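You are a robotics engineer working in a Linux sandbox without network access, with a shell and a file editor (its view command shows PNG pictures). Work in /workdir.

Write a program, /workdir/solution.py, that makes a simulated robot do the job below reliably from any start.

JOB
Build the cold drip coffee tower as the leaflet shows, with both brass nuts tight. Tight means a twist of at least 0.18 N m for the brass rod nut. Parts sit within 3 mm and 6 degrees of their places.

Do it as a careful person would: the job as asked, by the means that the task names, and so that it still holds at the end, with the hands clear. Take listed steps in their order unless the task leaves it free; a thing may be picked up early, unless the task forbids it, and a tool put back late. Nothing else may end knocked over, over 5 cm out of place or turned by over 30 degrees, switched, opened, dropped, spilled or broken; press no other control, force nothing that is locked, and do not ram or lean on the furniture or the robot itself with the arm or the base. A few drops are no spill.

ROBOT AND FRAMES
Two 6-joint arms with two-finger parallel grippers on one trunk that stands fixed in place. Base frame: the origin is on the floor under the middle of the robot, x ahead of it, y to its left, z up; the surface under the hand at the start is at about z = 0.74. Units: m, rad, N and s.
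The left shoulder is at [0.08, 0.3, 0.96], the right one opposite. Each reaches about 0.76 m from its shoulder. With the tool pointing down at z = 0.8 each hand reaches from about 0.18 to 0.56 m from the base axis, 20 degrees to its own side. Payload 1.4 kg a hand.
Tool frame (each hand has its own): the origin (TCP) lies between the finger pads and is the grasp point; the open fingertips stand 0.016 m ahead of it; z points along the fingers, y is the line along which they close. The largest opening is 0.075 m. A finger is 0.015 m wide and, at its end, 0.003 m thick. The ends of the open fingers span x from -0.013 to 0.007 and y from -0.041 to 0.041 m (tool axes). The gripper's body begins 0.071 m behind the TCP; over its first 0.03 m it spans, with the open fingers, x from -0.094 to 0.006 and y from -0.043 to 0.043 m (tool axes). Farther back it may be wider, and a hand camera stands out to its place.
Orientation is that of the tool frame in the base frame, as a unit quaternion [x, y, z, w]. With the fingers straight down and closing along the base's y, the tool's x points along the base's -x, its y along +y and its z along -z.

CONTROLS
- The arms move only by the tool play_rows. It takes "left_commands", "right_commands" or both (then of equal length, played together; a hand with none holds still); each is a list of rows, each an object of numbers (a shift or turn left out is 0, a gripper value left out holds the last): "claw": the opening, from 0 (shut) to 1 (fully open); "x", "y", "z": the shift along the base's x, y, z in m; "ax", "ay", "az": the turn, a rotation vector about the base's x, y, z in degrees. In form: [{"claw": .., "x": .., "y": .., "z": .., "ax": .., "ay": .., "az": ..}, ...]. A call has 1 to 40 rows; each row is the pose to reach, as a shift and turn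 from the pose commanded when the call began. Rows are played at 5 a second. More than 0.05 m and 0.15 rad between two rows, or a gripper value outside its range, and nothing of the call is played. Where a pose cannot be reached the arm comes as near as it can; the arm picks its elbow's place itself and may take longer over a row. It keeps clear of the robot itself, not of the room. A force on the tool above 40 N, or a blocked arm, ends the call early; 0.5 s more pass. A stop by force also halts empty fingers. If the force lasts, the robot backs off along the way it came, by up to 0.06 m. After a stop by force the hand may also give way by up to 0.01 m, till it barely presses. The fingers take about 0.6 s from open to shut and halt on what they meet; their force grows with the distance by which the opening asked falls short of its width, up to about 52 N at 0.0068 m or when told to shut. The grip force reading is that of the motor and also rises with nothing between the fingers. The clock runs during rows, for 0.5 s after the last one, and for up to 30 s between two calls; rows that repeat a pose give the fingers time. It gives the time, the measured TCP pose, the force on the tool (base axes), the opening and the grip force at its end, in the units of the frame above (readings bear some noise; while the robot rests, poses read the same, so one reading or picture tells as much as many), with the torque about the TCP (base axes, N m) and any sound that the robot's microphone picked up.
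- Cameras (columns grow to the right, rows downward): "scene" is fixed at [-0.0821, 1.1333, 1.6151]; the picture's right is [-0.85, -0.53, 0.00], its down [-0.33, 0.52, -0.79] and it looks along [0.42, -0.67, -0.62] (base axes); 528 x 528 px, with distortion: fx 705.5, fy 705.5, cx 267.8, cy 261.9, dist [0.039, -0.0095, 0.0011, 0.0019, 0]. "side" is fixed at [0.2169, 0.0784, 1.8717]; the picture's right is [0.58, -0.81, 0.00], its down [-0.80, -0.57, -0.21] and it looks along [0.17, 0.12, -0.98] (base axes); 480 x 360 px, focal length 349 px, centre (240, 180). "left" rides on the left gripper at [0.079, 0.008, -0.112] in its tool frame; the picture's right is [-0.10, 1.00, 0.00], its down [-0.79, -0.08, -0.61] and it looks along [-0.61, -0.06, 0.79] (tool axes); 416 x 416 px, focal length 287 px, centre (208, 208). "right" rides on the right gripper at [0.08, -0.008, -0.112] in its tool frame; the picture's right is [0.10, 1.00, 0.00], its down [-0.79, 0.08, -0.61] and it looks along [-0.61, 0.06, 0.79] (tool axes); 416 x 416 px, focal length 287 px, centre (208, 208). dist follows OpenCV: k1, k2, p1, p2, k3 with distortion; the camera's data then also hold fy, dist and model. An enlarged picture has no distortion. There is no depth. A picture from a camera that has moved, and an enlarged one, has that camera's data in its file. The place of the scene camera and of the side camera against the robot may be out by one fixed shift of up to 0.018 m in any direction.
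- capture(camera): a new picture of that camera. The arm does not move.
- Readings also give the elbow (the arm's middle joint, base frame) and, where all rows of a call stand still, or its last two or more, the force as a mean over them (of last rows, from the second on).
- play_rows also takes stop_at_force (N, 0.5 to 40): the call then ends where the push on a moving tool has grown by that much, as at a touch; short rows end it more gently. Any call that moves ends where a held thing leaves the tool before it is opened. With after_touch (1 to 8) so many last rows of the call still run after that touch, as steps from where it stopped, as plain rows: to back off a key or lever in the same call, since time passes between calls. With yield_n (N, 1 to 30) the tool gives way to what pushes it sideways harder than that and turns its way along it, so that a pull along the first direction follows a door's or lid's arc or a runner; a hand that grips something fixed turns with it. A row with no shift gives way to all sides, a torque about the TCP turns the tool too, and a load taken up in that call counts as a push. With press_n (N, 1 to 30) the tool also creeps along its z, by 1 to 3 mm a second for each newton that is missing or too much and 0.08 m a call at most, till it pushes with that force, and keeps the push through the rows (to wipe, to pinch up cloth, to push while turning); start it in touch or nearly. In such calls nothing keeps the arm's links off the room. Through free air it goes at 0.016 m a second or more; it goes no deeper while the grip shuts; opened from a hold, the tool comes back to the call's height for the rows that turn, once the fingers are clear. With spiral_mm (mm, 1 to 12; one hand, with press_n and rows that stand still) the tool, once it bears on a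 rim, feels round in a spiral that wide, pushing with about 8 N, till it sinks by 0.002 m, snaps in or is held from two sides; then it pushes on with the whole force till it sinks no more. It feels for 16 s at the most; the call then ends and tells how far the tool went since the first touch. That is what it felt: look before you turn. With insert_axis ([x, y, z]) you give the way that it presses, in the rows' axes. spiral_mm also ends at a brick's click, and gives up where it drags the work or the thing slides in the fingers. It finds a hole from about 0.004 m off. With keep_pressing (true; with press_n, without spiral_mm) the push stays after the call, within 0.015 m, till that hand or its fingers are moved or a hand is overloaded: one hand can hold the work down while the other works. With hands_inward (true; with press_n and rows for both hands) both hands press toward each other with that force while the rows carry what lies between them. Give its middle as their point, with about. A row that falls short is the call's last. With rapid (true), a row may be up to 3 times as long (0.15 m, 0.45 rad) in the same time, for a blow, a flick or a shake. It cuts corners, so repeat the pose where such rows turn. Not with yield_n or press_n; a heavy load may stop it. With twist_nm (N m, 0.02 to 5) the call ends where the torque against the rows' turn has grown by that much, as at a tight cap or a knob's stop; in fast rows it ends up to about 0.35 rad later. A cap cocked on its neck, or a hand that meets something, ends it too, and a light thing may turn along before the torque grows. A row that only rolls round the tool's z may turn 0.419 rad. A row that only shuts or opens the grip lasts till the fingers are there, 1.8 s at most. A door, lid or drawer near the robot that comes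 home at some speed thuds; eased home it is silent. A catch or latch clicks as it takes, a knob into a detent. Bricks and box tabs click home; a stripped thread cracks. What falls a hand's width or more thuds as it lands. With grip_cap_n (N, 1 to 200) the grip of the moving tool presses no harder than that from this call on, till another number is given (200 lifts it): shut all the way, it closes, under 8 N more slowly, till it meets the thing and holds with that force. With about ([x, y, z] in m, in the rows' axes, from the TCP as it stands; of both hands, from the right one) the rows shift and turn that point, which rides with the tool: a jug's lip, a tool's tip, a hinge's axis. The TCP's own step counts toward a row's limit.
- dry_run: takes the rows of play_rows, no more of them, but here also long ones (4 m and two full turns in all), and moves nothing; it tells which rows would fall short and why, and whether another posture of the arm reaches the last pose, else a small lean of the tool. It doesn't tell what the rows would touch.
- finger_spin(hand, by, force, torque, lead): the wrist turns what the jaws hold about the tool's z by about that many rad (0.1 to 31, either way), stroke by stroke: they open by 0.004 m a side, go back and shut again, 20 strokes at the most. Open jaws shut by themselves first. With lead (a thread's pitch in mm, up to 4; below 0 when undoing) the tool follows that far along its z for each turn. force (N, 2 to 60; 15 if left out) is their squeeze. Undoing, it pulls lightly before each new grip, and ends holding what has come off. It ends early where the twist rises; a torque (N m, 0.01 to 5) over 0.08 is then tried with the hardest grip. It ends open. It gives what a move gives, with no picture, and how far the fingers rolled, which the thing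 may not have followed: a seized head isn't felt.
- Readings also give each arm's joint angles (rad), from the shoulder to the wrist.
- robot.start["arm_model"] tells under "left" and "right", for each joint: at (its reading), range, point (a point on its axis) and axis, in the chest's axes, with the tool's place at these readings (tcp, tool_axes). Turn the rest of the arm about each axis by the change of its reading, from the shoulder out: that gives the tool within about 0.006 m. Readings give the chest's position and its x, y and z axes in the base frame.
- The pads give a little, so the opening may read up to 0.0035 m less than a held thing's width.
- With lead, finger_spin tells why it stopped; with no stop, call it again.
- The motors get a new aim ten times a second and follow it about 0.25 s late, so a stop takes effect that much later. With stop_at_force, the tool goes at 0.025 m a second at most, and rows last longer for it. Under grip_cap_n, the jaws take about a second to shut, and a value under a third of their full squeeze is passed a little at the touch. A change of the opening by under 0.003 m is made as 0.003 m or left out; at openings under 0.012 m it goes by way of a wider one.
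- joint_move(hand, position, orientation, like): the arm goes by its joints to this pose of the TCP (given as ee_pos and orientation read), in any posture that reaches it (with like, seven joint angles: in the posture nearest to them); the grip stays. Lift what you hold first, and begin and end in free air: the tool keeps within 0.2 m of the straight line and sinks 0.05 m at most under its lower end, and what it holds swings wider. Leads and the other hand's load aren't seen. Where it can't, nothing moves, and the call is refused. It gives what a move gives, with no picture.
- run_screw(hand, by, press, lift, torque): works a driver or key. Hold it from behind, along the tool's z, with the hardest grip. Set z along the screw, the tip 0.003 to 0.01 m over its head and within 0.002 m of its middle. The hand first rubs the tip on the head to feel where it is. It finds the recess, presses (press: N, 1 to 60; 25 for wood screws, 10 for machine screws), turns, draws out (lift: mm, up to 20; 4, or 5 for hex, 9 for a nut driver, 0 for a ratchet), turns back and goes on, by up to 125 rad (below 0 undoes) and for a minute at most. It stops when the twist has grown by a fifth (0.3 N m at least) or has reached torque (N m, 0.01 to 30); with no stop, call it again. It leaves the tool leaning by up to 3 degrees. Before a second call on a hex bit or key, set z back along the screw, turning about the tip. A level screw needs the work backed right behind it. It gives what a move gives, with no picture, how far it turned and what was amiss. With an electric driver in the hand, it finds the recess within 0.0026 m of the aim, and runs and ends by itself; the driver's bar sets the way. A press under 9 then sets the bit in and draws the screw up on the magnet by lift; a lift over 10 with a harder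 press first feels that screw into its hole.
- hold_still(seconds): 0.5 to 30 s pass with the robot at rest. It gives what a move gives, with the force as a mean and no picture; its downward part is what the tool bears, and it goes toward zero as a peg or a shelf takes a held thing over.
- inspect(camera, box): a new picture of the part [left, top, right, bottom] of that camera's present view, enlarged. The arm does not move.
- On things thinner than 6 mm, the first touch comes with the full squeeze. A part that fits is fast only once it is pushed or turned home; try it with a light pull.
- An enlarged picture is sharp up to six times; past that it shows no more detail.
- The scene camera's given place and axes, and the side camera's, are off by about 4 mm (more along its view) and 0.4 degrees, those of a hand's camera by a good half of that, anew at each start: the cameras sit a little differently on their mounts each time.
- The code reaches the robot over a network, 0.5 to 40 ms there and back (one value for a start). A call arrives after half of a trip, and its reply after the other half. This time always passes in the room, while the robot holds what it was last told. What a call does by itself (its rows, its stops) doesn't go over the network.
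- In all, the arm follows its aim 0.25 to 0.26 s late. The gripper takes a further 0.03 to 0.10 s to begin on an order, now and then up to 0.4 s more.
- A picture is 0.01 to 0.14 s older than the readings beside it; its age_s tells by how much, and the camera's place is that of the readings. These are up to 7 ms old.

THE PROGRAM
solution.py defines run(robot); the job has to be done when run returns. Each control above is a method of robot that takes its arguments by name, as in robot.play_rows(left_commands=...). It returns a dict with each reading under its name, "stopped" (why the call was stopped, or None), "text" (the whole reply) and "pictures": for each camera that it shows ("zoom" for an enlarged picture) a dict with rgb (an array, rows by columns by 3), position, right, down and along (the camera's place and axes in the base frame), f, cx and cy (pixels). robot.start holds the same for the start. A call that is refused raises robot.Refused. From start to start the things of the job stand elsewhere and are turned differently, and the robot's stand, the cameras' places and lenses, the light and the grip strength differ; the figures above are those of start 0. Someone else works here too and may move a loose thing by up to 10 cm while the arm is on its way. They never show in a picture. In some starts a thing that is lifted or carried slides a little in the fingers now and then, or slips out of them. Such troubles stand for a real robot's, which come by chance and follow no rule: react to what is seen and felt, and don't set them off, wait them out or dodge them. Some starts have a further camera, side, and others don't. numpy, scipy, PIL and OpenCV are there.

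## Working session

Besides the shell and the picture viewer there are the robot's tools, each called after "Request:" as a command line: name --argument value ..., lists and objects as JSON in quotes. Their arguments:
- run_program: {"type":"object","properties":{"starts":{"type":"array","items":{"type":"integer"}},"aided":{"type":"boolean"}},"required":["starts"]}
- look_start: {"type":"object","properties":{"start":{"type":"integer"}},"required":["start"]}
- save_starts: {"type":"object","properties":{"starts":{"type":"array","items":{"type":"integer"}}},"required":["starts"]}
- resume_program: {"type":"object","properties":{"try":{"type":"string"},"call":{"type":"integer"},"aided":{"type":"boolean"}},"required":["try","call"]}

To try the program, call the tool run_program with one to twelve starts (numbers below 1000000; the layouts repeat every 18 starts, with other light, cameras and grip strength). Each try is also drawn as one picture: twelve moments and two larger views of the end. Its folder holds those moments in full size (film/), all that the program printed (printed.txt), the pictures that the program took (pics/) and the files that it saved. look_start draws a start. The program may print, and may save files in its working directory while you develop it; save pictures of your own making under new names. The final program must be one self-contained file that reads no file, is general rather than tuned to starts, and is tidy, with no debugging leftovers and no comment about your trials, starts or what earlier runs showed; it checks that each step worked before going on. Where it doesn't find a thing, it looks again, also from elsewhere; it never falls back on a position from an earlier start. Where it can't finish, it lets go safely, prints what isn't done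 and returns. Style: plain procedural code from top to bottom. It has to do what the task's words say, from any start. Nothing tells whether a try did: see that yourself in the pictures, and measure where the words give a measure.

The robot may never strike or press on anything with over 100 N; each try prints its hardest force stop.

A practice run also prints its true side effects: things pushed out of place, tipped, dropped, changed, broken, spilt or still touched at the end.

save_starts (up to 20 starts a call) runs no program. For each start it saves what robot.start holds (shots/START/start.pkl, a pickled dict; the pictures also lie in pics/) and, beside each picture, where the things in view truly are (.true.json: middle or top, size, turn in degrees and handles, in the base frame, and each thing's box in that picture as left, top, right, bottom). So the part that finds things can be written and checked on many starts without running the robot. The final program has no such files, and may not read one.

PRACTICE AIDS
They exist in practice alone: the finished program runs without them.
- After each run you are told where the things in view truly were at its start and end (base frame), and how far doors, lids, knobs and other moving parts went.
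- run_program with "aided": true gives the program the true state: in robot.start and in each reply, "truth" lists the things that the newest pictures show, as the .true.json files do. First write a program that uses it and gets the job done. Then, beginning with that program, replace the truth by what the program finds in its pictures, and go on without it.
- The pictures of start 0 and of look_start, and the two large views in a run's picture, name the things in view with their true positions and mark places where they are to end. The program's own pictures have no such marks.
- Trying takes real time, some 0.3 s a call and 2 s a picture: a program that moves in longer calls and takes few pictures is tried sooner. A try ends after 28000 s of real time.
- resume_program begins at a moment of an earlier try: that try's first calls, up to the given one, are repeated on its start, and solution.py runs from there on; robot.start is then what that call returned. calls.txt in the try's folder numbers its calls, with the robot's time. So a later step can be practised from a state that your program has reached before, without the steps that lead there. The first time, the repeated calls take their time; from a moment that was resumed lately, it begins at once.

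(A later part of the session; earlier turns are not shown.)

```bash
cd /workdir && cat src/65_watch.py && cat src/40_arm.py
```

```text
# ---------------------------------------------------------------- keeping track of the parts

def can_see(camera, thing):
    lens = lens_now(camera)
    view = hide_arms(dict(lens, camera=camera, clear=np.ones(lens["size"][::-1], np.uint8)))
    points = outline(view, thing, surroundings())[0]
    return len(points) > 0 and sample(view["clear"], project(view, points)[None]).sum() > 15


def watch(robot, thing, centre, radius):
    """Views of a ball round centre, from every camera that has some of the thing in sight."""
    return [take_view(robot, camera, centre, radius) for camera in (*HANDS, *FIXED_CAMERAS) if can_see(camera, thing)]


def tower():
    return [thing for thing in THINGS if "seat" in thing]


def loosen_tower(shift):
    """Lets the base slide on the table by about so many mm, with what sits on it."""
    base, loose = the("base")["T"], []
    for thing in tower():
        thing["T"] = base @ thing["seat"]
        basis = np.eye(6)[:, [0, 1, 5]]
        basis[:3, 2] = np.cross(UP, thing["T"][:3, 3] - base[:3, 3])
        slack = np.array([0.5, 0.5, 0]) * (thing["kind"] != "base")
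        shared = "tower", np.zeros(3), basis * [MM, MM, 0.6 * DEG] * shift
        loose.append(loosen(thing, slack, slack * is_vessel(thing), shared))
    return loose


def loosen_views(views):
    return [loosen(view, *((1.5, 0.2) if view["camera"] in HANDS else (0.3, 0))) for view in views]


def refit(views, thing, freedom, slide=0.2):
    """Fits a thing anew, and the tower, which may have slid by some mm, while the other things
    steady the views. Tells from how many sides the thing is then plainly seen: 0, 1 or 2."""
    fit(views, landmarks(), loosen_views(views) + loosen_tower(slide) + [freedom], (6, 4, 2.5, 1.5, 1.5), surroundings())
    sights = []
    for view in views:
        share, visible = support([view], thing, surroundings())
        if share > least_support(thing) + 0.05 and visible * min(1, pixels_per_mm(view, thing)) > 0.13:
            sights.append(unit(middle_of(thing) - view["T"][:3, 3]))
    if any(np.linalg.norm(np.cross(a, b)) > 0.4 for a in sights for b in sights):
        return 2
    return int(support(views, thing, surroundings())[0] > least_support(thing))


def best_fit(views, thing, starts, freedom, others):
    """Fits a thing from each of some poses, and leaves it where the views bear it out best."""
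    ends = []
    for start in starts:
        thing["T"] = start
        fit(views, [thing], [freedom(thing, 8)], (8, 5, 3, 2), others)
        ends.append((support(views, thing, others, 2)[0], thing["T"]))
    thing["T"] = max(ends, key=lambda end: end[0])[1]


def tower_in_place(views, least):
    shares, visible = np.transpose([support(views, thing, surroundings()) for thing in tower()
                                    if thing["kind"] in ("base", "long", "short", "yoke")])
    return (shares - least) @ visible > -0.03


def find_tower(robot):
    """Follows the tower to where it has slid."""
    base = the("base")
    before = base["T"]
    views = watch(robot, base, middle_of(base), 0.22)
    starts = candidates(views, "base", before[:3, 3], 0.1, [])
    starts += [before @ upright(0, 0, 0, yaw * DEG) for yaw in (0, -6, 6)]
    best_fit(views, base, starts, on_table, without(surroundings(), *tower()))
    base["T"] = upright(*base["T"][:3, 3], yaw_of(before) + wrap(yaw_of(base["T"]) - yaw_of(before), np.pi))
    fit(views, tower(), loosen_tower(3), (6, 4, 2), surroundings())


def examine(robot, part, centre, slide):
    """Measures the pose of a part that is off the table against the things round centre, also if it lies
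    well off where it was thought to be. Returns the views, and from how many sides it was seen."""
    views, expected = watch(robot, part, centre, 0.11), part["T"]
    sides = refit(views, part, in_the_air(part), slide)
    if not tower_in_place(views, 0.65):
        part["T"] = expected
        find_tower(robot)
        views = [dict(view, T=lens_now(view["camera"])["T"]) for view in views]
        sides = refit(views, part, in_the_air(part), 1.5)
        if not tower_in_place(views, 0.5):
            return views, 0
    if sides < 2 or support(views, part, surroundings())[0] < least_support(part) + 0.15:
        twists = np.vstack([np.eye(6), -np.eye(6)]) * np.repeat([9 * MM, 14 * DEG], 3)
        pivot = upright(0, 0, SHAPES[part["kind"]]["height"] * 0.75)
        starts = [part["T"]] + [twisted(expected @ pivot, twist) @ inverse(pivot) for twist in twists]
        trial = dict(part)
        best_fit(views, trial, starts, in_the_air, without(surroundings(), part))
        shares = [support(views, thing, without(surroundings(), part))[0] for thing in (part, trial)]
        if shares[1] > max(shares[0] + 0.12, least_support(part) + 0.1):
            part["T"] = trial["T"]
            sides = refit(views, part, in_the_air(part))
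    return views, sides


def arm_error(views, hand, point):
    """By how much the hand truly stands off its reckoned place, near a point."""
    for view in views:
        if view["camera"] == hand:
            return apply(view["T"] @ inverse(lens_now(hand)["T"]), point) - point
    return np.zeros(3)


def find_again(views, part, reach, leans=(0,), level=TABLE):
    """Seeks a part round its last place."""
    THINGS[:] = without(THINGS, part)
    views = [dict(view) for view in views]
    fit(views, landmarks(), loosen_views(views), (6, 4, 2), surroundings())
    found = hunt(views, part["kind"], np.r_[part["T"][:2, 3], level], reach, leans)
    part.update(found or {})
    THINGS.append(part)
    return found is not None


def notice_moves(views, centre):
    """Follows loose parts near centre that someone has moved. Tells whether there were any."""
    moved = False
    for part in [t for t in loose_parts() if np.linalg.norm(t["T"][:3, 3] - centre) < 0.25]:
        before, (share, visible) = part["T"], support(views, part, surroundings(), 3)
        if visible > 0.5 and share < least_support(part) and find_again(views, part, 0.12) \
                and np.linalg.norm(twist_between(before, part["T"]) * [1, 1, 0, 0, 0, 0.06]) > 0.015:
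            moved = True
        else:
            part["T"] = before
    return moved


def search_for(robot, part):
    """Looks for a lost part, upright or toppled: with all cameras, then from other places, and last on top of other things."""
    centre, leans = np.r_[part["T"][:2, 3], TABLE], (0, *TOPPLED.get(part["kind"], ()))
    hands = sorted(HANDS, key=lambda h: -SIDE[h] * centre[1])
    park(robot, hands[1], centre[None])
    look_at(robot, hands[0], centre, bearing(hands[0], centre), 0.9)
    close = [take_view(robot, camera, centre, 0.2) for camera in (hands[0], *FIXED_CAMERAS)]
    if find_again(close, part, 0.15, leans):
        return True
    for hand in HANDS:
        park(robot, hand)
    views = [take_mosaic(robot, camera) for camera in FIXED_CAMERAS]
    for hand in hands:
        if find_again(views, part, 2 * TABLE_REACH, leans):
            return True
        targets = [centre, centre] + [np.array([x, y * SIDE[hand], TABLE]) for x in (0.35, 0.65) for y in (0.15, 0.5)]
        for target, aside in zip(targets, (-0.9, 0.9, 0, 0, 0, 0)):
            if look_at(robot, hand, target, bearing(hand, target) + aside, 1.0):
                views.append(take_view(robot, hand))
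        park(robot, hand)
    return find_again(views, part, 2 * TABLE_REACH, leans) or find_again(close + views, part, 0.3, leans, TABLE + 0.018)


def mottle(view, nut):
    """How unevenly bright the upper end of a standing nut is: its cap is plain, unlike the end with the hole."""
    face = middle_of(nut) + UP * SHAPES["nut"]["height"] / 2 + grid(6 * MM, 0.5 * MM)
    dark, bright = np.percentile(sample(view["rgb"], project(view, face)[None]).sum(2), (5, 95))
    return (bright - dark) / (bright + 1)


def way_up(views, part):
    """The pose that suits the views best: on either end, or else the one that the part was found in."""
    poses = [resting(part["kind"], *middle_of(part)[:2], 0, lean) for lean in (0, np.pi)]
    if min(np.abs((T - part["T"])[:3, 2:]).max() for T in poses) > 0.004:
        poses.append(part["T"])
    shares, mottles = np.zeros(len(poses)), []
    for view in views:
        for i, T in enumerate(poses):
            trial = dict(part, T=T)
            fit([view], [trial], [on_table(trial, 8)], (6, 4, 2.5, 1.5), without(THINGS, part))
            shares[i] += support([view], trial, without(THINGS, part), 0.7)[0]
            if part["kind"] == "nut" and i == 0:
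                mottles.append(mottle(view, trial))
    return poses[int(min(mottles) > 0.5) if mottles and shares.argmax() < 2 else shares.argmax()]


def check_way_up(robot, part):
    """Tells from close, low views which way up a squat part lies after a fall, and notes its pose."""
    centre, views = middle_of(part), []
    hand = "left" if centre[1] > 0 else "right"
    for aside in (-0.6, 0.6):
        if look_at(robot, hand, centre, bearing(hand, centre) + aside, 0.4):
            views.append(take_view(robot, hand, centre, 0.06))
    part["T"] = way_up(views, part)


def recover(robot, part):
    """Finds a part anew if it is lost. Tells whether its pose is then known."""
    if part["T"][2, 3] < TABLE + 0.012 and lean_of(part["T"]) < 0.3:
        part["T"] = upright(*middle_of(part)[:2], TABLE, yaw_of(part["T"]))
    if part.pop("lost", False) and not search_for(robot, part):
        return False
    if part.get("fallen") and part["kind"] in ("nut", "lid", "spreader"):
        check_way_up(robot, part)
        part["fallen"] = shows_yaw(part)
    return True


# ---------------------------------------------------------------- the arms' kinematics
# Angles: yaw, shoulder, elbow, wrist pitch, wrist swing, roll. "links" are where the links truly
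# stand; the motors' readings differ from them by the gears' play and by calibrated offsets.

UPPER_ARM = 0.264
FOREARM = np.array([-0.06, 0.0, 0.245])
WRIST = 0.074
TOOL = np.array([0.044, 0.0, 0.1663])
CHAIN = ((2, (0.02, 0, 0)), (1, (0, 0, UPPER_ARM)), (1, FOREARM), (1, (0, 0, WRIST)), (0, (0, 0, 0)), (2, TOOL))
JOINT_LOW = np.array([-2.3, -1.45, 0.38, -1.49, -1.45, -2.0])
JOINT_HIGH = np.array([2.3, 2.0, 2.9, 1.52, 1.45, 2.0])
# With a straighter elbow than this, the arm is unsteady.
STEADY_ELBOW = 0.62
STIFFNESS = np.array([45, 80, 100, 15, 5, 6])
# How far the fingertips give under a newton without the motors' readings showing it.
FLEX = 0.3 * MM
PLAY = np.array([4.7, 1.1, 0.6, 1.0, 2.7, 1.7]) * 1e-3
# How far a motor's aim has to lead its joint to overcome friction, turning up and turning down.
# The shoulder's friction grows by the second table's amount for each metre of lever.
DRAG = np.array([[11, 5, 17, 23, 24, 21], [-11, -3, -24, -26, -23, -20]]) * 1e-3
DRAG_PER_LEVER = np.array([[0, 48, 0, 0, 0, 0], [0, -76, 0, 0, 0, 0]]) * 1e-3
# Likely sizes of the calibration's unknowns: joint offsets, twist of the arm's mount, shift of
# the hand, turn of its camera about the fingertips, sag of three joints per metre of lever.
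SPREAD = np.r_[0.02, 0.02, 0.02, 0.04, 0.04, 0.05, [0.005] * 3, 0.006, 0.02, 0.002,
               0.002, 0.002, 0.005, [0.004] * 3, 0.02, 0.03, 0.06]
ARMS = {}


def chain(angles):
    """The frames at the six joints' far ends, from the shoulder; the last is the tool's."""
    angles = np.asarray(angles)
    T, frames = np.eye(4), []
    for i, (axis, link) in enumerate(CHAIN):
        a, b = (axis + 1) % 3, (axis + 2) % 3
        step = np.zeros(angles.shape[:-1] + (4, 4))
        step[..., 3, 3] = step[..., axis, axis] = 1
        step[..., a, a] = step[..., b, b] = np.cos(angles[..., i])
        step[..., b, a] = np.sin(angles[..., i])
        step[..., a, b] = -step[..., b, a]
        step[..., :3, 3] = step[..., :3, :3] @ np.array(link, float)
        T = T @ step
        frames.append(T)
    return np.stack(frames, -3)


def jacobian(frames, point):
    """The twist of a point on the tool for a unit turn of each joint."""
    axes = np.array([frames[i, :3, axis] for i, (axis, _) in enumerate(CHAIN)])
    pivots = np.array([apply(frames[i], -np.array(link)) for i, (_, link) in enumerate(CHAIN)])
    return np.vstack([np.cross(axes, point - pivots).T, axes.T])


def solve_joints(hand, tools):
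    """Link angles for tool poses; for poses out of reach, they lie beyond the joints' ends."""
    T = inverse(ARMS[hand]["mount"]) @ tools @ inverse(ARMS[hand]["hand"])
    x, z = T[..., :3, 0], T[..., :3, 2]
    wrist = T[..., :3, 3] - T[..., :3, :3] @ TOOL
    yaw = np.arctan2(wrist[..., 1], wrist[..., 0])
    out = np.stack([np.cos(yaw), np.sin(yaw), 0 * yaw], -1)
    pitch = np.arctan2((z * out).sum(-1), z[..., 2]) % (2 * np.pi)
    swing = np.arcsin(np.clip((z * np.cross(out, UP)).sum(-1), -1, 1))
    swing_axis = out * np.cos(pitch)[..., None] - UP * np.sin(pitch)[..., None]
    roll = np.arctan2((np.cross(swing_axis, x) * z).sum(-1), (swing_axis * x).sum(-1))
    r = (wrist * out).sum(-1) - 0.02 - WRIST * np.sin(pitch)
    h = wrist[..., 2] - WRIST * np.cos(pitch)
    fore = np.linalg.norm(FOREARM)
    bend = np.arccos(np.clip((r * r + h * h - UPPER_ARM ** 2 - fore ** 2) / (2 * UPPER_ARM * fore), -1, 1))
    shoulder = np.arctan2(r, h) - np.arctan2(fore * np.sin(bend), UPPER_ARM + fore * np.cos(bend))
    elbow = bend - np.arctan2(FOREARM[0], FOREARM[2])
    return np.stack([yaw, shoulder, elbow, pitch - shoulder - elbow, swing, roll], -1)


def joint_room(hand, links):
    """How far the joints stay inside their ends; below 0, the posture is out of reach."""
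    motors = links - ARMS[hand]["calibration"][:6] * SPREAD[:6]
    return np.minimum(np.minimum(motors - JOINT_LOW, JOINT_HIGH - motors).min(-1), links[..., 2] - JOINT_LOW[2])


def levers(angles):
    """How far the hand's weight hangs out from the shoulder, elbow and wrist."""
    frames = chain(angles)
    return -jacobian(frames, apply(frames[5], [-0.044, 0, -0.15]))[2, 1:4]


def offsets(hand, angles):
    values = ARMS[hand]["calibration"] * SPREAD
    return values[:6] + np.r_[0, values[18:] * levers(angles), 0, 0]


def calibrate(hand, calibration):
    arm, values = ARMS[hand], calibration * SPREAD
    arm["calibration"] = calibration
    arm["mount"] = twisted(arm["given_mount"], values[6:12])
    arm["hand"] = pose(np.eye(3), values[12:15])
    arm["camera"] = pose(turn(values[15:18]), 0) @ arm["given_camera"]


def links_now(hand):
    return ARMS[hand]["gears"] + offsets(hand, ARMS[hand]["gears"])


def frames_at(hand, links):
    frames = ARMS[hand]["mount"] @ chain(links)
    frames[..., 5, :, :] = frames[..., 5, :, :] @ ARMS[hand]["hand"]
    return frames


def tool_now(hand):
    return frames_at(hand, links_now(hand))[5]


def camera_basis(hand, gears):
    """The hand camera's pose, and its twist for a unit change of each of the calibration's unknowns."""
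    frames = frames_at(hand, gears + offsets(hand, gears))
    camera = frames[5] @ ARMS[hand]["camera"]
    joints = jacobian(frames, camera[:3, 3])
    carriers = []
    for frame in (ARMS[hand]["mount"], frames[5]):
        carriers.append(np.kron(np.eye(2), frame[:3, :3]))
        carriers[-1][:3, 3:] = np.cross(frame[:3, :3].T, camera[:3, 3] - frame[:3, 3]).T
    return camera, np.hstack([joints, *carriers, joints[:, 1:4] * levers(gears)]) * SPREAD


def read_pose(reply, hand):
    return pose(Rotation.from_quat(reply[hand + "_orientation"]).as_matrix(), reply[hand + "_ee_pos"])


def read_motors(reply, hand):
    """The motors' angles, sharpened by the finer reading of the tool's position."""
    q, s = np.array(reply[hand + "_joint angles"]), -SIDE[hand]
    angles = np.array([s * q[0], q[1], q[3], q[4], s * (q[5] - np.pi / 2), s * q[6]])
    frames = ARMS[hand]["given_mount"] @ chain(angles)
    J = jacobian(frames, frames[5, :3, 3])[:3]
    return angles + J.T @ np.linalg.solve(J @ J.T + 0.02 * np.eye(3), reply[hand + "_ee_pos"] - frames[5, :3, 3])


def set_up_arm(start, hand):
    points = np.array(start["arm_model"][hand]["point"])
    shoulder = np.round(start["chest position"], 3) + [points[0, 0], points[0, 1], points[1, 2]]
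    ARMS[hand] = arm = {"given_mount": pose(np.eye(3), shoulder), "held": None, "opening": start[hand + "_opening"],
                        "given_camera": inverse(read_pose(start, hand)) @ lens_of(start["pictures"][hand])["T"],
                        "anchored": False, "reading": list(start[hand + "_joint angles"])}
    arm["gears"] = arm["aim"] = read_motors(start, hand)
    calibrate(hand, np.zeros(len(SPREAD)))
    forget_friction(hand)
```

```bash
cd /workdir && cat dev/hooks.py && cat tools/presses.py && cat tools/build.sh && cat tools/ed.py && cat dev/x_weak.py
```

```text
# ================================================================ DEV HOOKS
import pickle, time, os, traceback, copy
np.set_printoptions(precision=1, suppress=True, linewidth=200)
DEV = dict(calls=0, t=0.0, n=0, truth=[], log=[], moves=[], step=-1, t0=time.time(), last=None)
def log(*a):
    DEV['log'].append('%4d %5.0f ' % (DEV['calls'], DEV['t']) + ' '.join(str(x) for x in a))
class Spy:
    def __init__(s, r): s.r = r; s.start = r.start; s.Refused = r.Refused
    def __getattr__(s, name):
        def call(**kw):
            if DEV['calls'] > DEV.get('limit', 1e9): log('ABORT'); raise SystemExit
            rep = getattr(s.r, name)(**kw); DEV['calls'] += 1; DEV['t'] = rep.get('t', DEV['t']); DEV['truth'] = rep.get('truth') or DEV['truth']
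            if 'left_ee_pos' in rep: DEV['last'] = rep
            if rep.get('stopped'): log('STOPPED', rep['stopped'])
            for k in rep:
                if 'sound' in k or 'hear' in k: log('SOUND', rep[k])
            for line in rep.get('text', '').splitlines():
                if any(w in line.lower() for w in ('sound', 'hear', 'thud', 'crack', 'short', 'click')) and 'spindle' not in line: log('TEXT', line[:200])
            return rep
        return call
def hook(name):
    def deco(f):
        g = globals()[name]
        globals()[name] = lambda *a, **k: f(g, *a, **k)
    return deco
def overlay(views, tag, size=520):
    ims = []
    for view in views:
        k = size / view['rgb'].shape[0]
        I = cv2.resize(np.clip(view['rgb'], 0, 255).astype(np.uint8), None, fx=k, fy=k)
        for t in THINGS:
            if in_sight(view, t):
                for p in project(view, outline(view, t, surroundings())[0]):
                    if abs(p).max() < 5000: cv2.circle(I, tuple((((p + .5) * k - .5) * 16).round().astype(int)), 8, (255, 0, 255), -1, cv2.LINE_AA, 4)
        c = cv2.resize(view['clear'], I.shape[1::-1], interpolation=0); I[cv2.morphologyEx(c, cv2.MORPH_GRADIENT, np.ones((2, 2))) > 0] = (255, 255, 0)
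        ims.append(I)
    if ims: cv2.imwrite('o%04d_%s.jpg' % (DEV['calls'], tag), np.hstack(ims)[:, :, ::-1])
def rel(T):
    L = inverse(the('base')['T']) @ T
    return '%s lean %s yaw %.1f' % (L[:3, 3] / MM, L[:2, 2] / DEG, yaw_of(L) / DEG)
def slim(v): return {k: x for k, x in v.items() if k not in ('rgb', 'maps')} | dict(T=v['T'].copy(), clear=np.packbits(v['clear']))
@hook('make_view')
def _(g, picture, camera):
    return dict(g(picture, camera), jpg=cv2.imencode('.jpg', np.clip(picture['rgb'], 0, 255).astype(np.uint8), [1, 95, cv2.IMWRITE_JPEG_SAMPLING_FACTOR, cv2.IMWRITE_JPEG_SAMPLING_FACTOR_444])[1])
def dump(tag, views, thing=None):
    pickle.dump(dict(views=[slim(v) for v in views], things=THINGS, thing=thing, tint=TABLE_TINT, arms=ARMS, truth=DEV['truth']), open('v%04d_%s.pkl' % (DEV['calls'], tag), 'wb'))
@hook('watch')
def _(g, robot, thing, *a, **k):
    views = g(robot, thing, *a, **k); dump(thing['kind'], views, thing); return views
@hook('refit')
def _(g, views, thing, *a, **k):
    T0 = thing['T'].copy(); V0 = [v['T'].copy() for v in views]; r = g(views, thing, *a, **k); p = middle_of(thing)
    log(' refit', thing['kind'], r, rel(thing['T']), 'moved', twist_between(T0, thing['T']) / [MM, MM, MM, DEG, DEG, DEG],
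        *['%s %.2f/%.1f %s' % (v['camera'][:2], *support([v], thing, surroundings(), 1.2), (apply(v['T'] @ inverse(T), p) - p) / MM) for v, T in zip(views, V0)])
    overlay(views, thing['kind']); return r
@hook('poise')
def _(g, robot, hand, mark, goal, *a, **k):
    n = DEV['calls']; r = g(robot, hand, mark, goal, *a, **k)
    log(' poise', r, DEV['calls'] - n, -course(hand, mark, goal)[1] / [MM, MM, MM, DEG, DEG, DEG], 'h %.1f' % (((tool_now(hand) @ mark)[2, 3] - goal[2, 3]) / MM), 'el %.2f' % links_now(hand)[2]); return r
@hook('stroke')
def _(g, robot, hand, centre, tool, angle, longest, twists):
    n = len(twists); r = g(robot, hand, centre, tool, angle, longest, twists)
    log(' stroke', round(r[0] / DEG), round(r[1], 2), [round(100 * x) for x in twists[n:]], DEV['last'][hand + '_torque'][2], ARMS[hand]['opening']); return r
@hook('dip')
def _(g, robot, hand, point, z, *a):
    n = DEV['calls']; q = links_now(hand); r = g(robot, hand, point, z, *a)
    log(' dip', r, DEV['calls'] - n, '%.1f' % ((apply(tool_now(hand), point)[2] - z) / MM), 'dq', ((links_now(hand) - q) * 1e3).round().astype(int), 'lag', ((ARMS[hand]['aim'] - ARMS[hand]['gears']) * 1e3).round().astype(int)); return r
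@hook('follow')
def _(g, robot, hand, path, opening=None, free=True):
    q0 = links_now(hand); d0 = ARMS[hand]['friction'] * usual_drag(path[-1]); l0 = ARMS[hand]['aim'] - ARMS[hand]['gears']; r = g(robot, hand, path, opening, free)
    DEV['moves'].append(dict(call=DEV['calls'], hand=hand, q0=q0, path=np.array(path), q1=links_now(hand), drag=d0, lag0=l0, lag=ARMS[hand]['aim'] - ARMS[hand]['gears'], free=free, rest=ARMS[hand]['rest'], wrench=DEV['last'][hand + '_force'] + DEV['last'][hand + '_torque'])); return r
@hook('lower')
def _(g, robot, hand, goal, *a):
    n = DEV['calls']; part = ARMS[hand]['held']; r = g(robot, hand, goal, *a)
    log(' lower', r, DEV['calls'] - n, twist_between(goal, part['T']) / [MM, MM, MM, DEG, DEG, DEG], 'F', DEV['last'][hand + '_force']); return r
@hook('press')
def _(g, robot, hand, seat, *gate):
    n = DEV['calls']; T = tool_now(hand); real = play; q = ARMS[hand]['gears']
    def spy(*a, **k):
        r = real(*a, **k); log('  push', twist_between(T, tool_now(hand))[:3] / MM, 'dq', ((ARMS[hand]['gears'] - q) * 1e3).round().astype(int), 'lag', ((ARMS[hand]['aim'] - ARMS[hand]['gears']) * 1e3).round().astype(int), DEV['last'][hand + '_force']); return r
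    globals()['play'] = spy; r = g(robot, hand, seat, *gate); globals()['play'] = real
    log('PRESS', r, DEV['calls'] - n, twist_between(T, tool_now(hand)) / [MM, MM, MM, DEG, DEG, DEG]); return r
@hook('seated')
def _(g, robot, hand, part, *a):
    r = g(robot, hand, part, *a); c = middle_of(part)
    for t in sorted(DEV['truth'], key=lambda t: np.linalg.norm(t['centre'] - c))[:1]: log(' TRUTH', t['name'], t['centre'], t['foot_top_z'], t['tilt'], t['yaw'])
    return r
@hook('set_opening')
def _(g, robot, hand, *a):
    r = g(robot, hand, *a); log(' opening', a, ARMS[hand]['opening'], DEV['last'][hand + '_grasp_force']); return r
@hook('plan_move')
def _(g, part, place):
    t = time.time(); r = g(part, place)
    log('plan', part['kind'], part['T'][:3, 3] / MM, r and (r[0], 'tilt %.0f' % (180 - lean_of(part['T'] @ r[1]) / DEG), 'seat' in r[2]), '%.1fs' % (time.time() - t)); return r
@hook('plan_righting')
def _(g, part):
    t = time.time(); r = g(part)
    log('plan', part['kind'], part['T'][:3, 3] / MM, r and (r[0], 'tilt %.0f' % (180 - lean_of(part['T'] @ r[1]) / DEG), False), 'RIGHT', part['T'][:3, 2], r and round(lean_of(r[2]['T']) / DEG), '%.1fs' % (time.time() - t)); return r
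@hook('find_again')
def _(g, views, part, *a):
    dump('find', views, part); r = g(views, part, *a); log(' found', r, middle_of(part) / MM, part['T'][:3, 2], '%.2f' % support(views, part, surroundings())[0]); return r
@hook('take_view')
def _(g, *a):
    DEV['recent'] = DEV.get('recent', [])[-1:] + [g(*a)]; return DEV['recent'][-1]
@hook('check_way_up')
def _(g, robot, part):
    g(robot, part); dump('wayup', DEV['recent'], part); log('WAYUP', part['T'][2, 2]); c = middle_of(part)
    for t in sorted(DEV['truth'], key=lambda t: np.linalg.norm(t['centre'] - c))[:1]: log(' TRUTH', t['name'], t['centre'], t['foot_top_z'], t['tilt'], t['yaw'])
@hook('off_centre')
def _(g, robot, part):
    n = len(DEV['log']); r = g(robot, part); sides = DEV['log'][-1].split()[4]; del DEV['log'][n:]
    T = {t['name'].split()[-1]: t['centre'][:2] for t in DEV['truth']}
    log(' OFF', part['kind'], sides, r[:2] / MM, 'true', T.get(part['kind']), T.get('mat'), 'lag', [round(1e3 * (a['aim'] - a['gears'])[4]) for a in ARMS.values()]); return r
@hook('nudge')
def _(g, robot, part, hand, side, start, step):
    log('NUDGE', part['kind'], hand, round(np.arctan2(side[1], side[0]) / DEG), start, '%.4f' % step[4]); g(robot, part, hand, side, start, step)
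@hook('recentre')
def _(g, robot, part):
    DEV['limit'] = DEV['calls'] + 500; return g(robot, part)
@hook('plan_strokes')
def _(g, nut):
    r = g(nut); log('strokes', r and (r[0], 'tilt %.0f' % (180 - lean_of(r[1]) / DEG), round(r[2] / DEG))); return r
for _name in ('tighten', 'start_thread', 'set_down', 'bring_observer', 'pick', 'put', 'seated', 'search_for', 'find_again', 'travel', 'line_up', 'look_at', 'plan_placing', 'find_tower', 'draw_nearer', 'notice_moves', 'withdraw'):
    @hook(_name)
    def _(g, *a, _name=_name, **k):
        r = g(*a, **k)
        if _name == 'line_up':
            if r is None: log(_name, False)
        elif _name == 'plan_placing':
            if r[0] is None or r[1]: log(_name, r[0] is not None, r[1])
        elif _name == 'notice_moves':
            if r: log('MOVED')
        elif not r or _name not in ('travel', 'line_up', 'look_at', 'withdraw'): log(_name, bool(r))
        return r
@hook('take_stock')
def _(g, views):
    log('stock before', missing_kinds(), *['%s %.2f' % (t['kind'][:4], support(views, t, surroundings(), 1.2)[0]) for t in THINGS], 'real %.0f' % (time.time() - DEV['t0']))
    g(views); log('stock after', missing_kinds()); DEV['views'] = views
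def checkpoint():
    pickle.dump((ARMS, THINGS, TABLE_TINT, FIXED_CAMERAS, HAND_LENSES, DEV['step'], DEV['calls']), open('state%02d.pkl' % (DEV['step'] + 1), 'wb'))
    open('log.txt', 'w').write('\n'.join(DEV['log']) + '\n')
@hook('survey')
def _(g, robot):
    if RESUME:
        a, t, c, f, h, DEV['skip'], DEV['calls'] = pickle.loads(RESUME)
        ARMS.update(a); THINGS[:] = t; TABLE_TINT.update(c); FIXED_CAMERAS.update(f); HAND_LENSES.update(h); return True
    r = g(robot); dump('survey', DEV.pop('views'))
    for hand in HANDS: log('cal', hand, ARMS[hand]['calibration'] * SPREAD * 1e3)
    log('base', *[(t['T'][:2, 3] / MM, round(yaw_of(t['T']) / DEG, 1)) for t in THINGS if t['kind'] in ('base', 'leaflet')], list(FIXED_CAMERAS))
    checkpoint(); return r
@hook('clear_the_site')
def _(g, robot):
    if DEV.get('skip', -1) < 0: g(robot)
@hook('do_step')
def _(g, robot, *a):
    DEV['step'] += 1
    if DEV['step'] <= DEV.get('skip', -1): return True
    if DEV['step'] >= STOP: raise SystemExit
    DEV['limit'] = DEV['calls'] + 900 * (time.time() - DEV['t0'] < 8000)
    log('==== STEP', DEV['step'], a, 'real %.0f' % (time.time() - DEV['t0'])); r = g(robot, *a); checkpoint(); return r
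@hook('run')
def _(g, robot):
    try: g(Spy(robot))
    except SystemExit: pass
    except Exception: log(traceback.format_exc()); print(traceback.format_exc()[-150:])
    import resource; log('end real %.0f cpu %.0f mem %.0f' % (time.time() - DEV['t0'], time.process_time(), resource.getrusage(0).ru_maxrss / 1e3)); print('step', DEV['step'], DEV['log'][-1])
    open('log.txt', 'w').write('\n'.join(DEV['log']) + '\n'); pickle.dump(DEV['moves'], open('moves.pkl', 'wb'))
import sys,glob,re
for f in sorted(sum([glob.glob('runs/%s_*/log.txt'%r) for r in sys.argv[1:]],[])):
    L=open(f).read().split('\n'); out=[]; on=False; z0=None; done=0
    for i,l in enumerate(L):
        if 'push [' in l:
            n=[float(x) for x in re.findall(r'-?\d+\.?\d*',l.split('push')[1])]
            if on: out.append('%.0f:%.0f'%(n[-1],z0-n[2]))
            last=n
        if ' dip ' in l and 'push' in L[i-1]: on=True; z0=last[2]; d=l.split()[5]
        if 'PRESS' in l:
            r=[x for x in L[i:i+8] if 'refit valve' in x][:1]
            print(f[5:17],'dip',d,' '.join(out),'xy',last[:2], r and r[0].split('valve')[1].split('yaw')[0].replace('  ',' ')); break
#!/bin/bash
# build.sh final | build.sh dev [stop step] [state.pkl] [extra hook file]
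cd /workdir; cat src/*.py > solution.py
if [ "$1" != final ]; then
  cat dev/hooks.py >> solution.py
  echo "STOP = ${2:-99}" >> solution.py
  python3 -c "import sys,base64;f='$3';print('import base64\nRESUME =', 'base64.b64decode(%r)'%base64.b64encode(open(f,'rb').read()) if f not in ('','-') else None)" >> solution.py
  [ -n "$4" ] && cat $4 >> solution.py
fi
python3 -c "import solution" && wc -l solution.py
def sub(f,a,b,new):
    f=[g for g in __import__("glob").glob("/workdir/src/%s*"%f)][0] if f[0].isdigit() else f
    s=open(f).read(); i=s.index(a); j=s.index(b,i+1) if b else len(s); open(f,"w").write(s[:i]+new+s[j:])
def rep(f,a,b):
    f=[g for g in __import__("glob").glob("/workdir/src/%s*"%f)][0] if f[0].isdigit() else f
    s=open(f).read(); assert a in s,a; open(f,"w").write(s.replace(a,b))
@hook('press')
def _(g, robot, hand, goal, gate, *a):
    global MOST_PRESS
    MOST_PRESS = 28 if a else 17
    r = g(robot, hand, goal, gate, *a); MOST_PRESS = 28; return r
```

```bash
cd /workdir && cat src/87_check.py && python3 tools/presses.py 032_start126 032_start128 032_start129 032_start131 032_start132 032_start133 032_start135 032_start136 2>&1 | cut -c1-260 | head -60
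```

```text
# ---------------------------------------------------------------- the last check

SWING = np.eye(6)[4]
# For each vessel: how far the work on the tower may have made it creep (what it carries has some play
# of its own), and how high over its foot it is nudged back (mm).
NUDGES = {"flask": (1.8, 35), "cup": (1.8, 35), "beaker": (2.3, 20)}


def off_centre(robot, part):
    """Measures by how much a part of the tower is seen to stand aside of its place."""
    seat = part.pop("seat")
    sides = examine(robot, part, middle_of(part), 0.6)[1]
    part["seat"] = seat
    return (part["T"] - the("base")["T"] @ seat)[:3, 3] * [1, 1, 0] * (sides > 0)


def plan_nudge(part, offset):
    """The hand, the side of a vessel that its shut fingers are to push, the posture to start from, and the swing
    of the wrist that pushes by a millimetre. None if the side to which the vessel is off can't be reached."""
    turns = np.array([tool_pose(np.zeros(3), heading * DEG, tilt * DEG) @ upright(0, 0, -14 * MM, roll * DEG)
                      for heading in range(-120, 121, 12) for tilt in range(40, 90, 10) for roll in range(-90, 91, 30)])
    centre, plans = part["T"][:3, 3] + UP * NUDGES[part["kind"]][1] * MM, [(np.inf,)]
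    for aside in np.array([0, -20, 20, -40, 40, -55, 55]) * DEG:
        side = turn(UP * aside) @ unit(offset)
        tools = shifted(turns, centre + side * (SHAPES[part["kind"]]["radius"] + 3 * MM))
        for hand in HANDS:
            links = solve_joints(hand, tools)
            lever = (tools - frames_at(hand, links + 0.01 * SWING)[:, 5])[:, :3, 3] @ side / 0.01
            good = (joint_room(hand, links) > 0.15) & (links[:, 2] > STEADY_ELBOW) & (np.abs(lever) > 0.1)
            if good.any():
                links, steps = links[good], SWING * MM / lever[good, None]
                free = np.minimum(clearance(hand, links - 10 * steps, 0.0, THINGS),
                                  clearance(hand, links + 3 * steps, 0.0, without(THINGS, part)))
                costs = 0.4 / np.abs(lever[good]) + np.linalg.norm(offset) * abs(np.sin(aside)) / MM
                costs += np.where(free > 5 * MM, 0.012 / free.clip(MM), np.inf)
                best = costs.argmin()
                plans.append((costs[best], hand, side, links[best] - 10 * steps[best], steps[best]))
    cost, *plan = min(plans, key=lambda plan: plan[0])
    return plan if np.isfinite(cost) else None


def nudge(robot, part, hand, side, start, step):
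    """Pushes a vessel from one side till it is seen to stand in the middle. The wrist's swing is soft and steady."""
    arm = ARMS[hand]
    if not (park(robot, OTHER[hand], middle_of(part)[None]) and travel(robot, hand, start, 0.0)):
        return
    bring_observer(robot, hand, middle_of(part), 0)
    follow(robot, hand, [links_now(hand) + 2 * step])
    for _ in range(24):
        strained = abs(arm["aim"] - arm["gears"]) @ SWING > 0.08
        if strained or off_centre(robot, part) @ side < 0.7 * MM or not play(robot, hand, [arm["aim"] + step]):
            break
    follow(robot, hand, [links_now(hand) - 8 * step], free=False)
    back_out(robot, hand)


def recentre(robot, part):
    """Nudges a vessel back that has crept off its place. Tells whether it ends within 3 mm of it."""
    for attempt in range(3):
        for hand in HANDS:
            look_at(robot, hand, middle_of(part), -0.6 * SIDE[hand], 0.3)
        offset = off_centre(robot, part)
        plan = attempt < 2 and np.linalg.norm(offset) > NUDGES[part["kind"]][0] * MM and plan_nudge(part, offset)
        if not plan:
            break
        nudge(robot, part, *plan)
    return np.linalg.norm(offset) < 3 * MM
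```

```bash
cd /workdir && python3 tools/presses.py 032 2>&1 | cut -c1-300; grep -n "valve" src/20_shapes.py src/70_grasp.py src/10_head.py | cut -c1-220; grep -n '"flask"' src/20_shapes.py | cut -c1-260
```

```text
032_start126 dip 0.8 2:3 2:3 3:4 3:4 6:6 7:11 8:11 8:15 9:15 -0:13 xy [4.4, -1.1]  2 [ 0.5 -0.3 178.4] lean [0.4 0.2] 
032_start128 dip 0.2 3:12 4:13 5:14 7:14 9:15 -0:13 xy [1.5, 1.8]  2 [ -1.  1.7 177.8] lean [0.2 0.3] 
032_start129 dip -0.2 2:3 5:4 7:5 10:5 8:16 9:17 -2:13 xy [2.8, 3.3]  2 [ -1.3  0.6 178.2] lean [-0.1 0. ] 
032_start131 dip -0.8 -1:2 0:3 1:3 4:3 5:4 6:6 5:7 8:9 7:11 8:13 8:14 8:16 10:18 10:19 1:12 xy [7.6, -1.6]  2 [ -0.8 -0.3 178.3] lean [-0.7 -0.4] 
032_start132 dip -0.3 -1:2 1:3 2:4 5:5 6:11 6:13 8:15 9:16 1:11 xy [5.4, 3.3]  2 [ -0.6  0.1 178.8] lean [ 1. -0.9] 
032_start133 dip 1.0 2:11 2:14 3:14 6:15 7:16 8:17 -0:13 xy [3.2, 1.9]  2 [ -0.9 -1.2 178.2] lean [-0.1 0.1] 
032_start135 dip -0.2 0:2 3:2 4:2 7:3 9:3 12:4 13:4 16:6 18:8 17:11 19:13 19:19 20:20 -2:10 xy [3.8, -5.3]  2 [ -0.4  1.1 180.5] lean [-0.3 -0.7] 
032_start136 dip 1.0 3:3 4:4 4:5 7:5 9:7 9:13 9:16 12:17 0:13 xy [3.1, 3.0]  2 [ 0.5  1.1 178.3] lean [-0. 0.] 
src/20_shapes.py:120:    "valve": shape(16, 104, tube(0, 16, 0, 11, BLUE), tube(0, 3, 11, 82, STEEL), tube(0, 6, 82, 104, BLUE, 2.5)),
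src/20_shapes.py:131:           "sieve": (105,), "valve": (96,)}
src/70_grasp.py:6:         "nut": (3, 26, 25), "flask": (50, 56, 25), "valve": (88, 12, 48), "lid": (5.5, 58, 25)}
119:    "flask": vessel(28, 86, 69.4, BLUE, 20),
130:TOPPLED = {"beaker": (90, 180), "cup": (90, 65, 180), "flask": (90, 180), "nut": (90,), "long": (90,), "short": (90,),
```

```bash
cd /workdir && awk '/STEP 14/{p=1} /STEP 15/{p=0} p' runs/032_start126/log.txt | cut -c1-210 | head -70
```

```text
1007  1818 ==== STEP 14 ('valve', 'flask', 0, 178, 193, 260) real 2956
1007  1818 plan valve [588.3 201.  740. ] ('left', 'tilt 44', True) 1.6s
1012  1832  refit valve 2 [  30.5 -133.4    0. ] lean [0. 0.] yaw -91.7 moved [-0.3  0.4  0.   0.   0.   0. ] le 0.90/0.6 [ 1.1  1.9 -0.9] sc 0.88/1.0 [-0.1 -0.  -0.1]
1014  1835  refit valve 1 [  30.4 -132.9    0. ] lean [0. 0.] yaw -91.7 moved [-0.4 -0.1  0.   0.   0.   0. ] le 0.86/0.8 [-0.   0.  -0.8]
1015  1836  poise True 1 [ 0.7 -0.   0.  -0.  -0.1 -0.3] h 6.6 el 1.61
1018  1840  dip True 3 -0.2 dq [ 3 13  0  1  0  0] lag [ 2 29  8  4  5  4]
1019  1841  opening (0, 48) 0.011 52.0
1020  1843 pick True
1023  1855 bring_observer False
1026  1855  refit valve 2 [  0.4   3.7 276.9] lean [-0.4 -0.5] yaw -72.9 moved [-1.4  1.   0.8  0.  -0.4 -0. ] le 0.89/0.8 [-0.6  0.5  0.2] ri 0.94/0.8 [ 0.2 -0.3 -1.2] sc 0.91/0.8 [ 0.3 -0.1 -0.3]
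1033  1866  poise True 7 [ 0.5 -0.1 -0.   0.  -0.2  0. ] h 7.7 el 1.43
1036  1866  refit valve 2 [  1.3   0.7 267.9] lean [0.7 1.7] yaw -71.9 moved [-0.3  0.7  0.2  0.1 -0.   0. ] le 0.90/0.8 [-0.8  1.2  0.4] ri 0.93/0.8 [ 0.1 -0.2 -1.1] sc 0.90/0.8 [ 0.2 -0.1 -0.2]
1038  1871  poise True 2 [ 0.3 -0.   0.   0.  -0.1  0. ] h 4.5 el 1.81
1039  1872   push [ 0.8 -0.3 -4.5] dq [ 0 11  0  0  0 -2] lag [ 0 16  5  5 14 -6] [-2.0, 0.2, 0.8]
1039  1872  dip True 1 0.8 dq [ 0 11  0  0  0 -2] lag [ 0 16  5  5 14 -6]
1040  1873   push [ 1.2 -1.2 -7.5] dq [-1 19  2 -2  1 -1] lag [ 1 22  4 15 -1  4] [-2.0, 0.5, 2.1]
1041  1874   push [ 1.3 -1.3 -7.8] dq [-1 20  1 -2  1 -1] lag [ 1 31  6 22 -2  5] [-5.6, 2.0, 1.9]
1042  1876   push [ 1.2 -0.9 -8.2] dq [-1 20  1  0 -1 -2] lag [ 1 40 13 39  0  7] [-5.9, 3.4, 3.0]
1043  1877   push [ 1.6 -0.7 -8.7] dq [ 0 23  0  0  1 -1] lag [ 0 47 22 57 -1  8] [-9.0, 2.6, 3.3]
1044  1878   push [  2.   -0.1 -10.3] dq [ 2 26  1 -1  1  1] lag [-2 53 27 72 -1  7] [-4.2, 1.6, 6.5]
1045  1879   push [  2.8  -0.7 -15.2] dq [ 1 39  1 -2  2  1] lag [-1 50 32 86 -2  6] [-4.2, 1.1, 6.9]
1046  1880   push [  3.1  -0.9 -15.8] dq [ 0 41  1 -2  0  2] lag [ 0 58 30 83 -3  4] [-3.2, 1.4, 7.7]
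1047  1881   push [  3.5  -1.6 -19.2] dq [-1 50  0 -2 -1  2] lag [  1  59  36 100  -1   2] [-4.4, 1.9, 7.9]
1048  1882   push [  3.8  -1.7 -19.5] dq [-1 53 -2  0 -1  0] lag [  1  66  39 102  -1   2] [-5.6, 2.4, 9.4]
1049  1884   push [  4.4  -1.1 -17.4] dq [ 2 50 -5 -1  3 -1] lag [ -3 -28   2   1  -3   1] [3.8, -1.8, -0.2]
1049  1884 PRESS True 11 [  4.4  -1.1 -17.4   0.7   2.4   0. ]
1049  1884  lower True 11 [ 0.6 -0.   1.8 -0.2 -0.3  0. ] F [3.8, -1.8, -0.2]
1051  1886  opening (0.022,) 0.022 0.1
1052  1888 put True
1055  1888  refit valve 2 [  0.5  -0.3 178.4] lean [0.4 0.2] yaw -71.9 moved [ 0.3  0.2  0.4 -0.4 -0.2  0. ] le 0.97/0.5 [-0.8  2.8 -0.1] ri 0.96/0.8 [ 0.3  0.2 -1.4] sc 0.96/0.8 [ 0.1  0.  -0.2]
1055  1888 seated True
```

```bash
cd /workdir && python3 tools/presses.py 029 030 031 2>&1 | cut -c1-220
```

```text
029_start103 dip 1.0 1:7 0:14 2:14 4:15 4:15 8:16 -0:13 xy [2.2, 2.7]  2 [ -0.1  0.6 178.2] lean [0.1 0. ] 
029_start104 dip -0.3 0:2 3:2 6:3 6:3 8:4 9:4 11:5 12:10 13:11 12:16 15:16 1:12 xy [4.0, 3.8]  2 [ -0.2 -0.2 178.5] lean [-0.  0.2] 
029_start95/ dip -1.0 0:5 1:9 1:12 0:13 3:13 4:13 6:14 8:14 1:12 xy [5.1, -2.2]  2 [ -0.9  1.6 178.1] lean [ 0.2 -0. ] 
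029_start98/ dip -1.6 2:1 2:1 6:1 4:2 8:2 10:4 10:9 11:10 12:13 12:14 1:11 xy [4.3, -2.9]  2 [ -0.7 -0.8 178.4] lean [-0.4 0.3] 
029_start99/ dip 1.4 -2:8 0:14 2:14 1:15 3:15 5:16 1:13 xy [2.5, 3.0]  2 [ -0.5  1.1 178.3] lean [0.1 0.1] 
030_start102 dip 1.4 2:4 2:4 5:5 6:5 8:6 8:11 10:12 11:15 12:16 15:16 16:17 18:20 19:21 20:22 -1:14 xy [3.4, 3.7]  2 [ 0.4  0. 178.3] lean [ 0.2 -0.3] 
030_start109 dip 0.0 0:3 2:3 6:3 6:4 7:4 11:4 11:7 11:14 12:15 0:13 xy [4.1, 2.2]  2 [ -0.5 -0.2 178.2] lean [ 0.4 -0.1] 
030_start112 dip -0.1 2:4 3:5 4:5 8:6 8:6 10:7 10:9 11:17 12:17 -1:13 xy [5.4, 4.9]  2 [ -1.5  1.4 179.1] lean [ 1.7 -1.6] 
030_start119 dip -0.6 1:2 3:2 6:2 6:2 7:3 11:4 10:8 12:10 12:14 12:15 2:12 xy [5.1, 3.5]  2 [ -0.3 -1. 178.5] lean [ 0.1 -0.6] 
030_start121 dip -2.6 4:0 6:1 7:2 8:2 9:3 10:4 11:6 11:9 12:15 14:16 14:18 -2:10 xy [8.3, -5.5]  2 [ 1.8 -0.2 178.9] lean [-1.2 -3.7] 
030_start125 dip 0.9 2:3 4:3 6:4 7:4 9:4 10:5 11:7 14:9 12:13 13:15 16:15 18:16 18:19 18:20 -1:13 xy [5.4, 2.2]  2 [ 0.7 -0.2 178.4] lean [-0.2 -0.1] 
```

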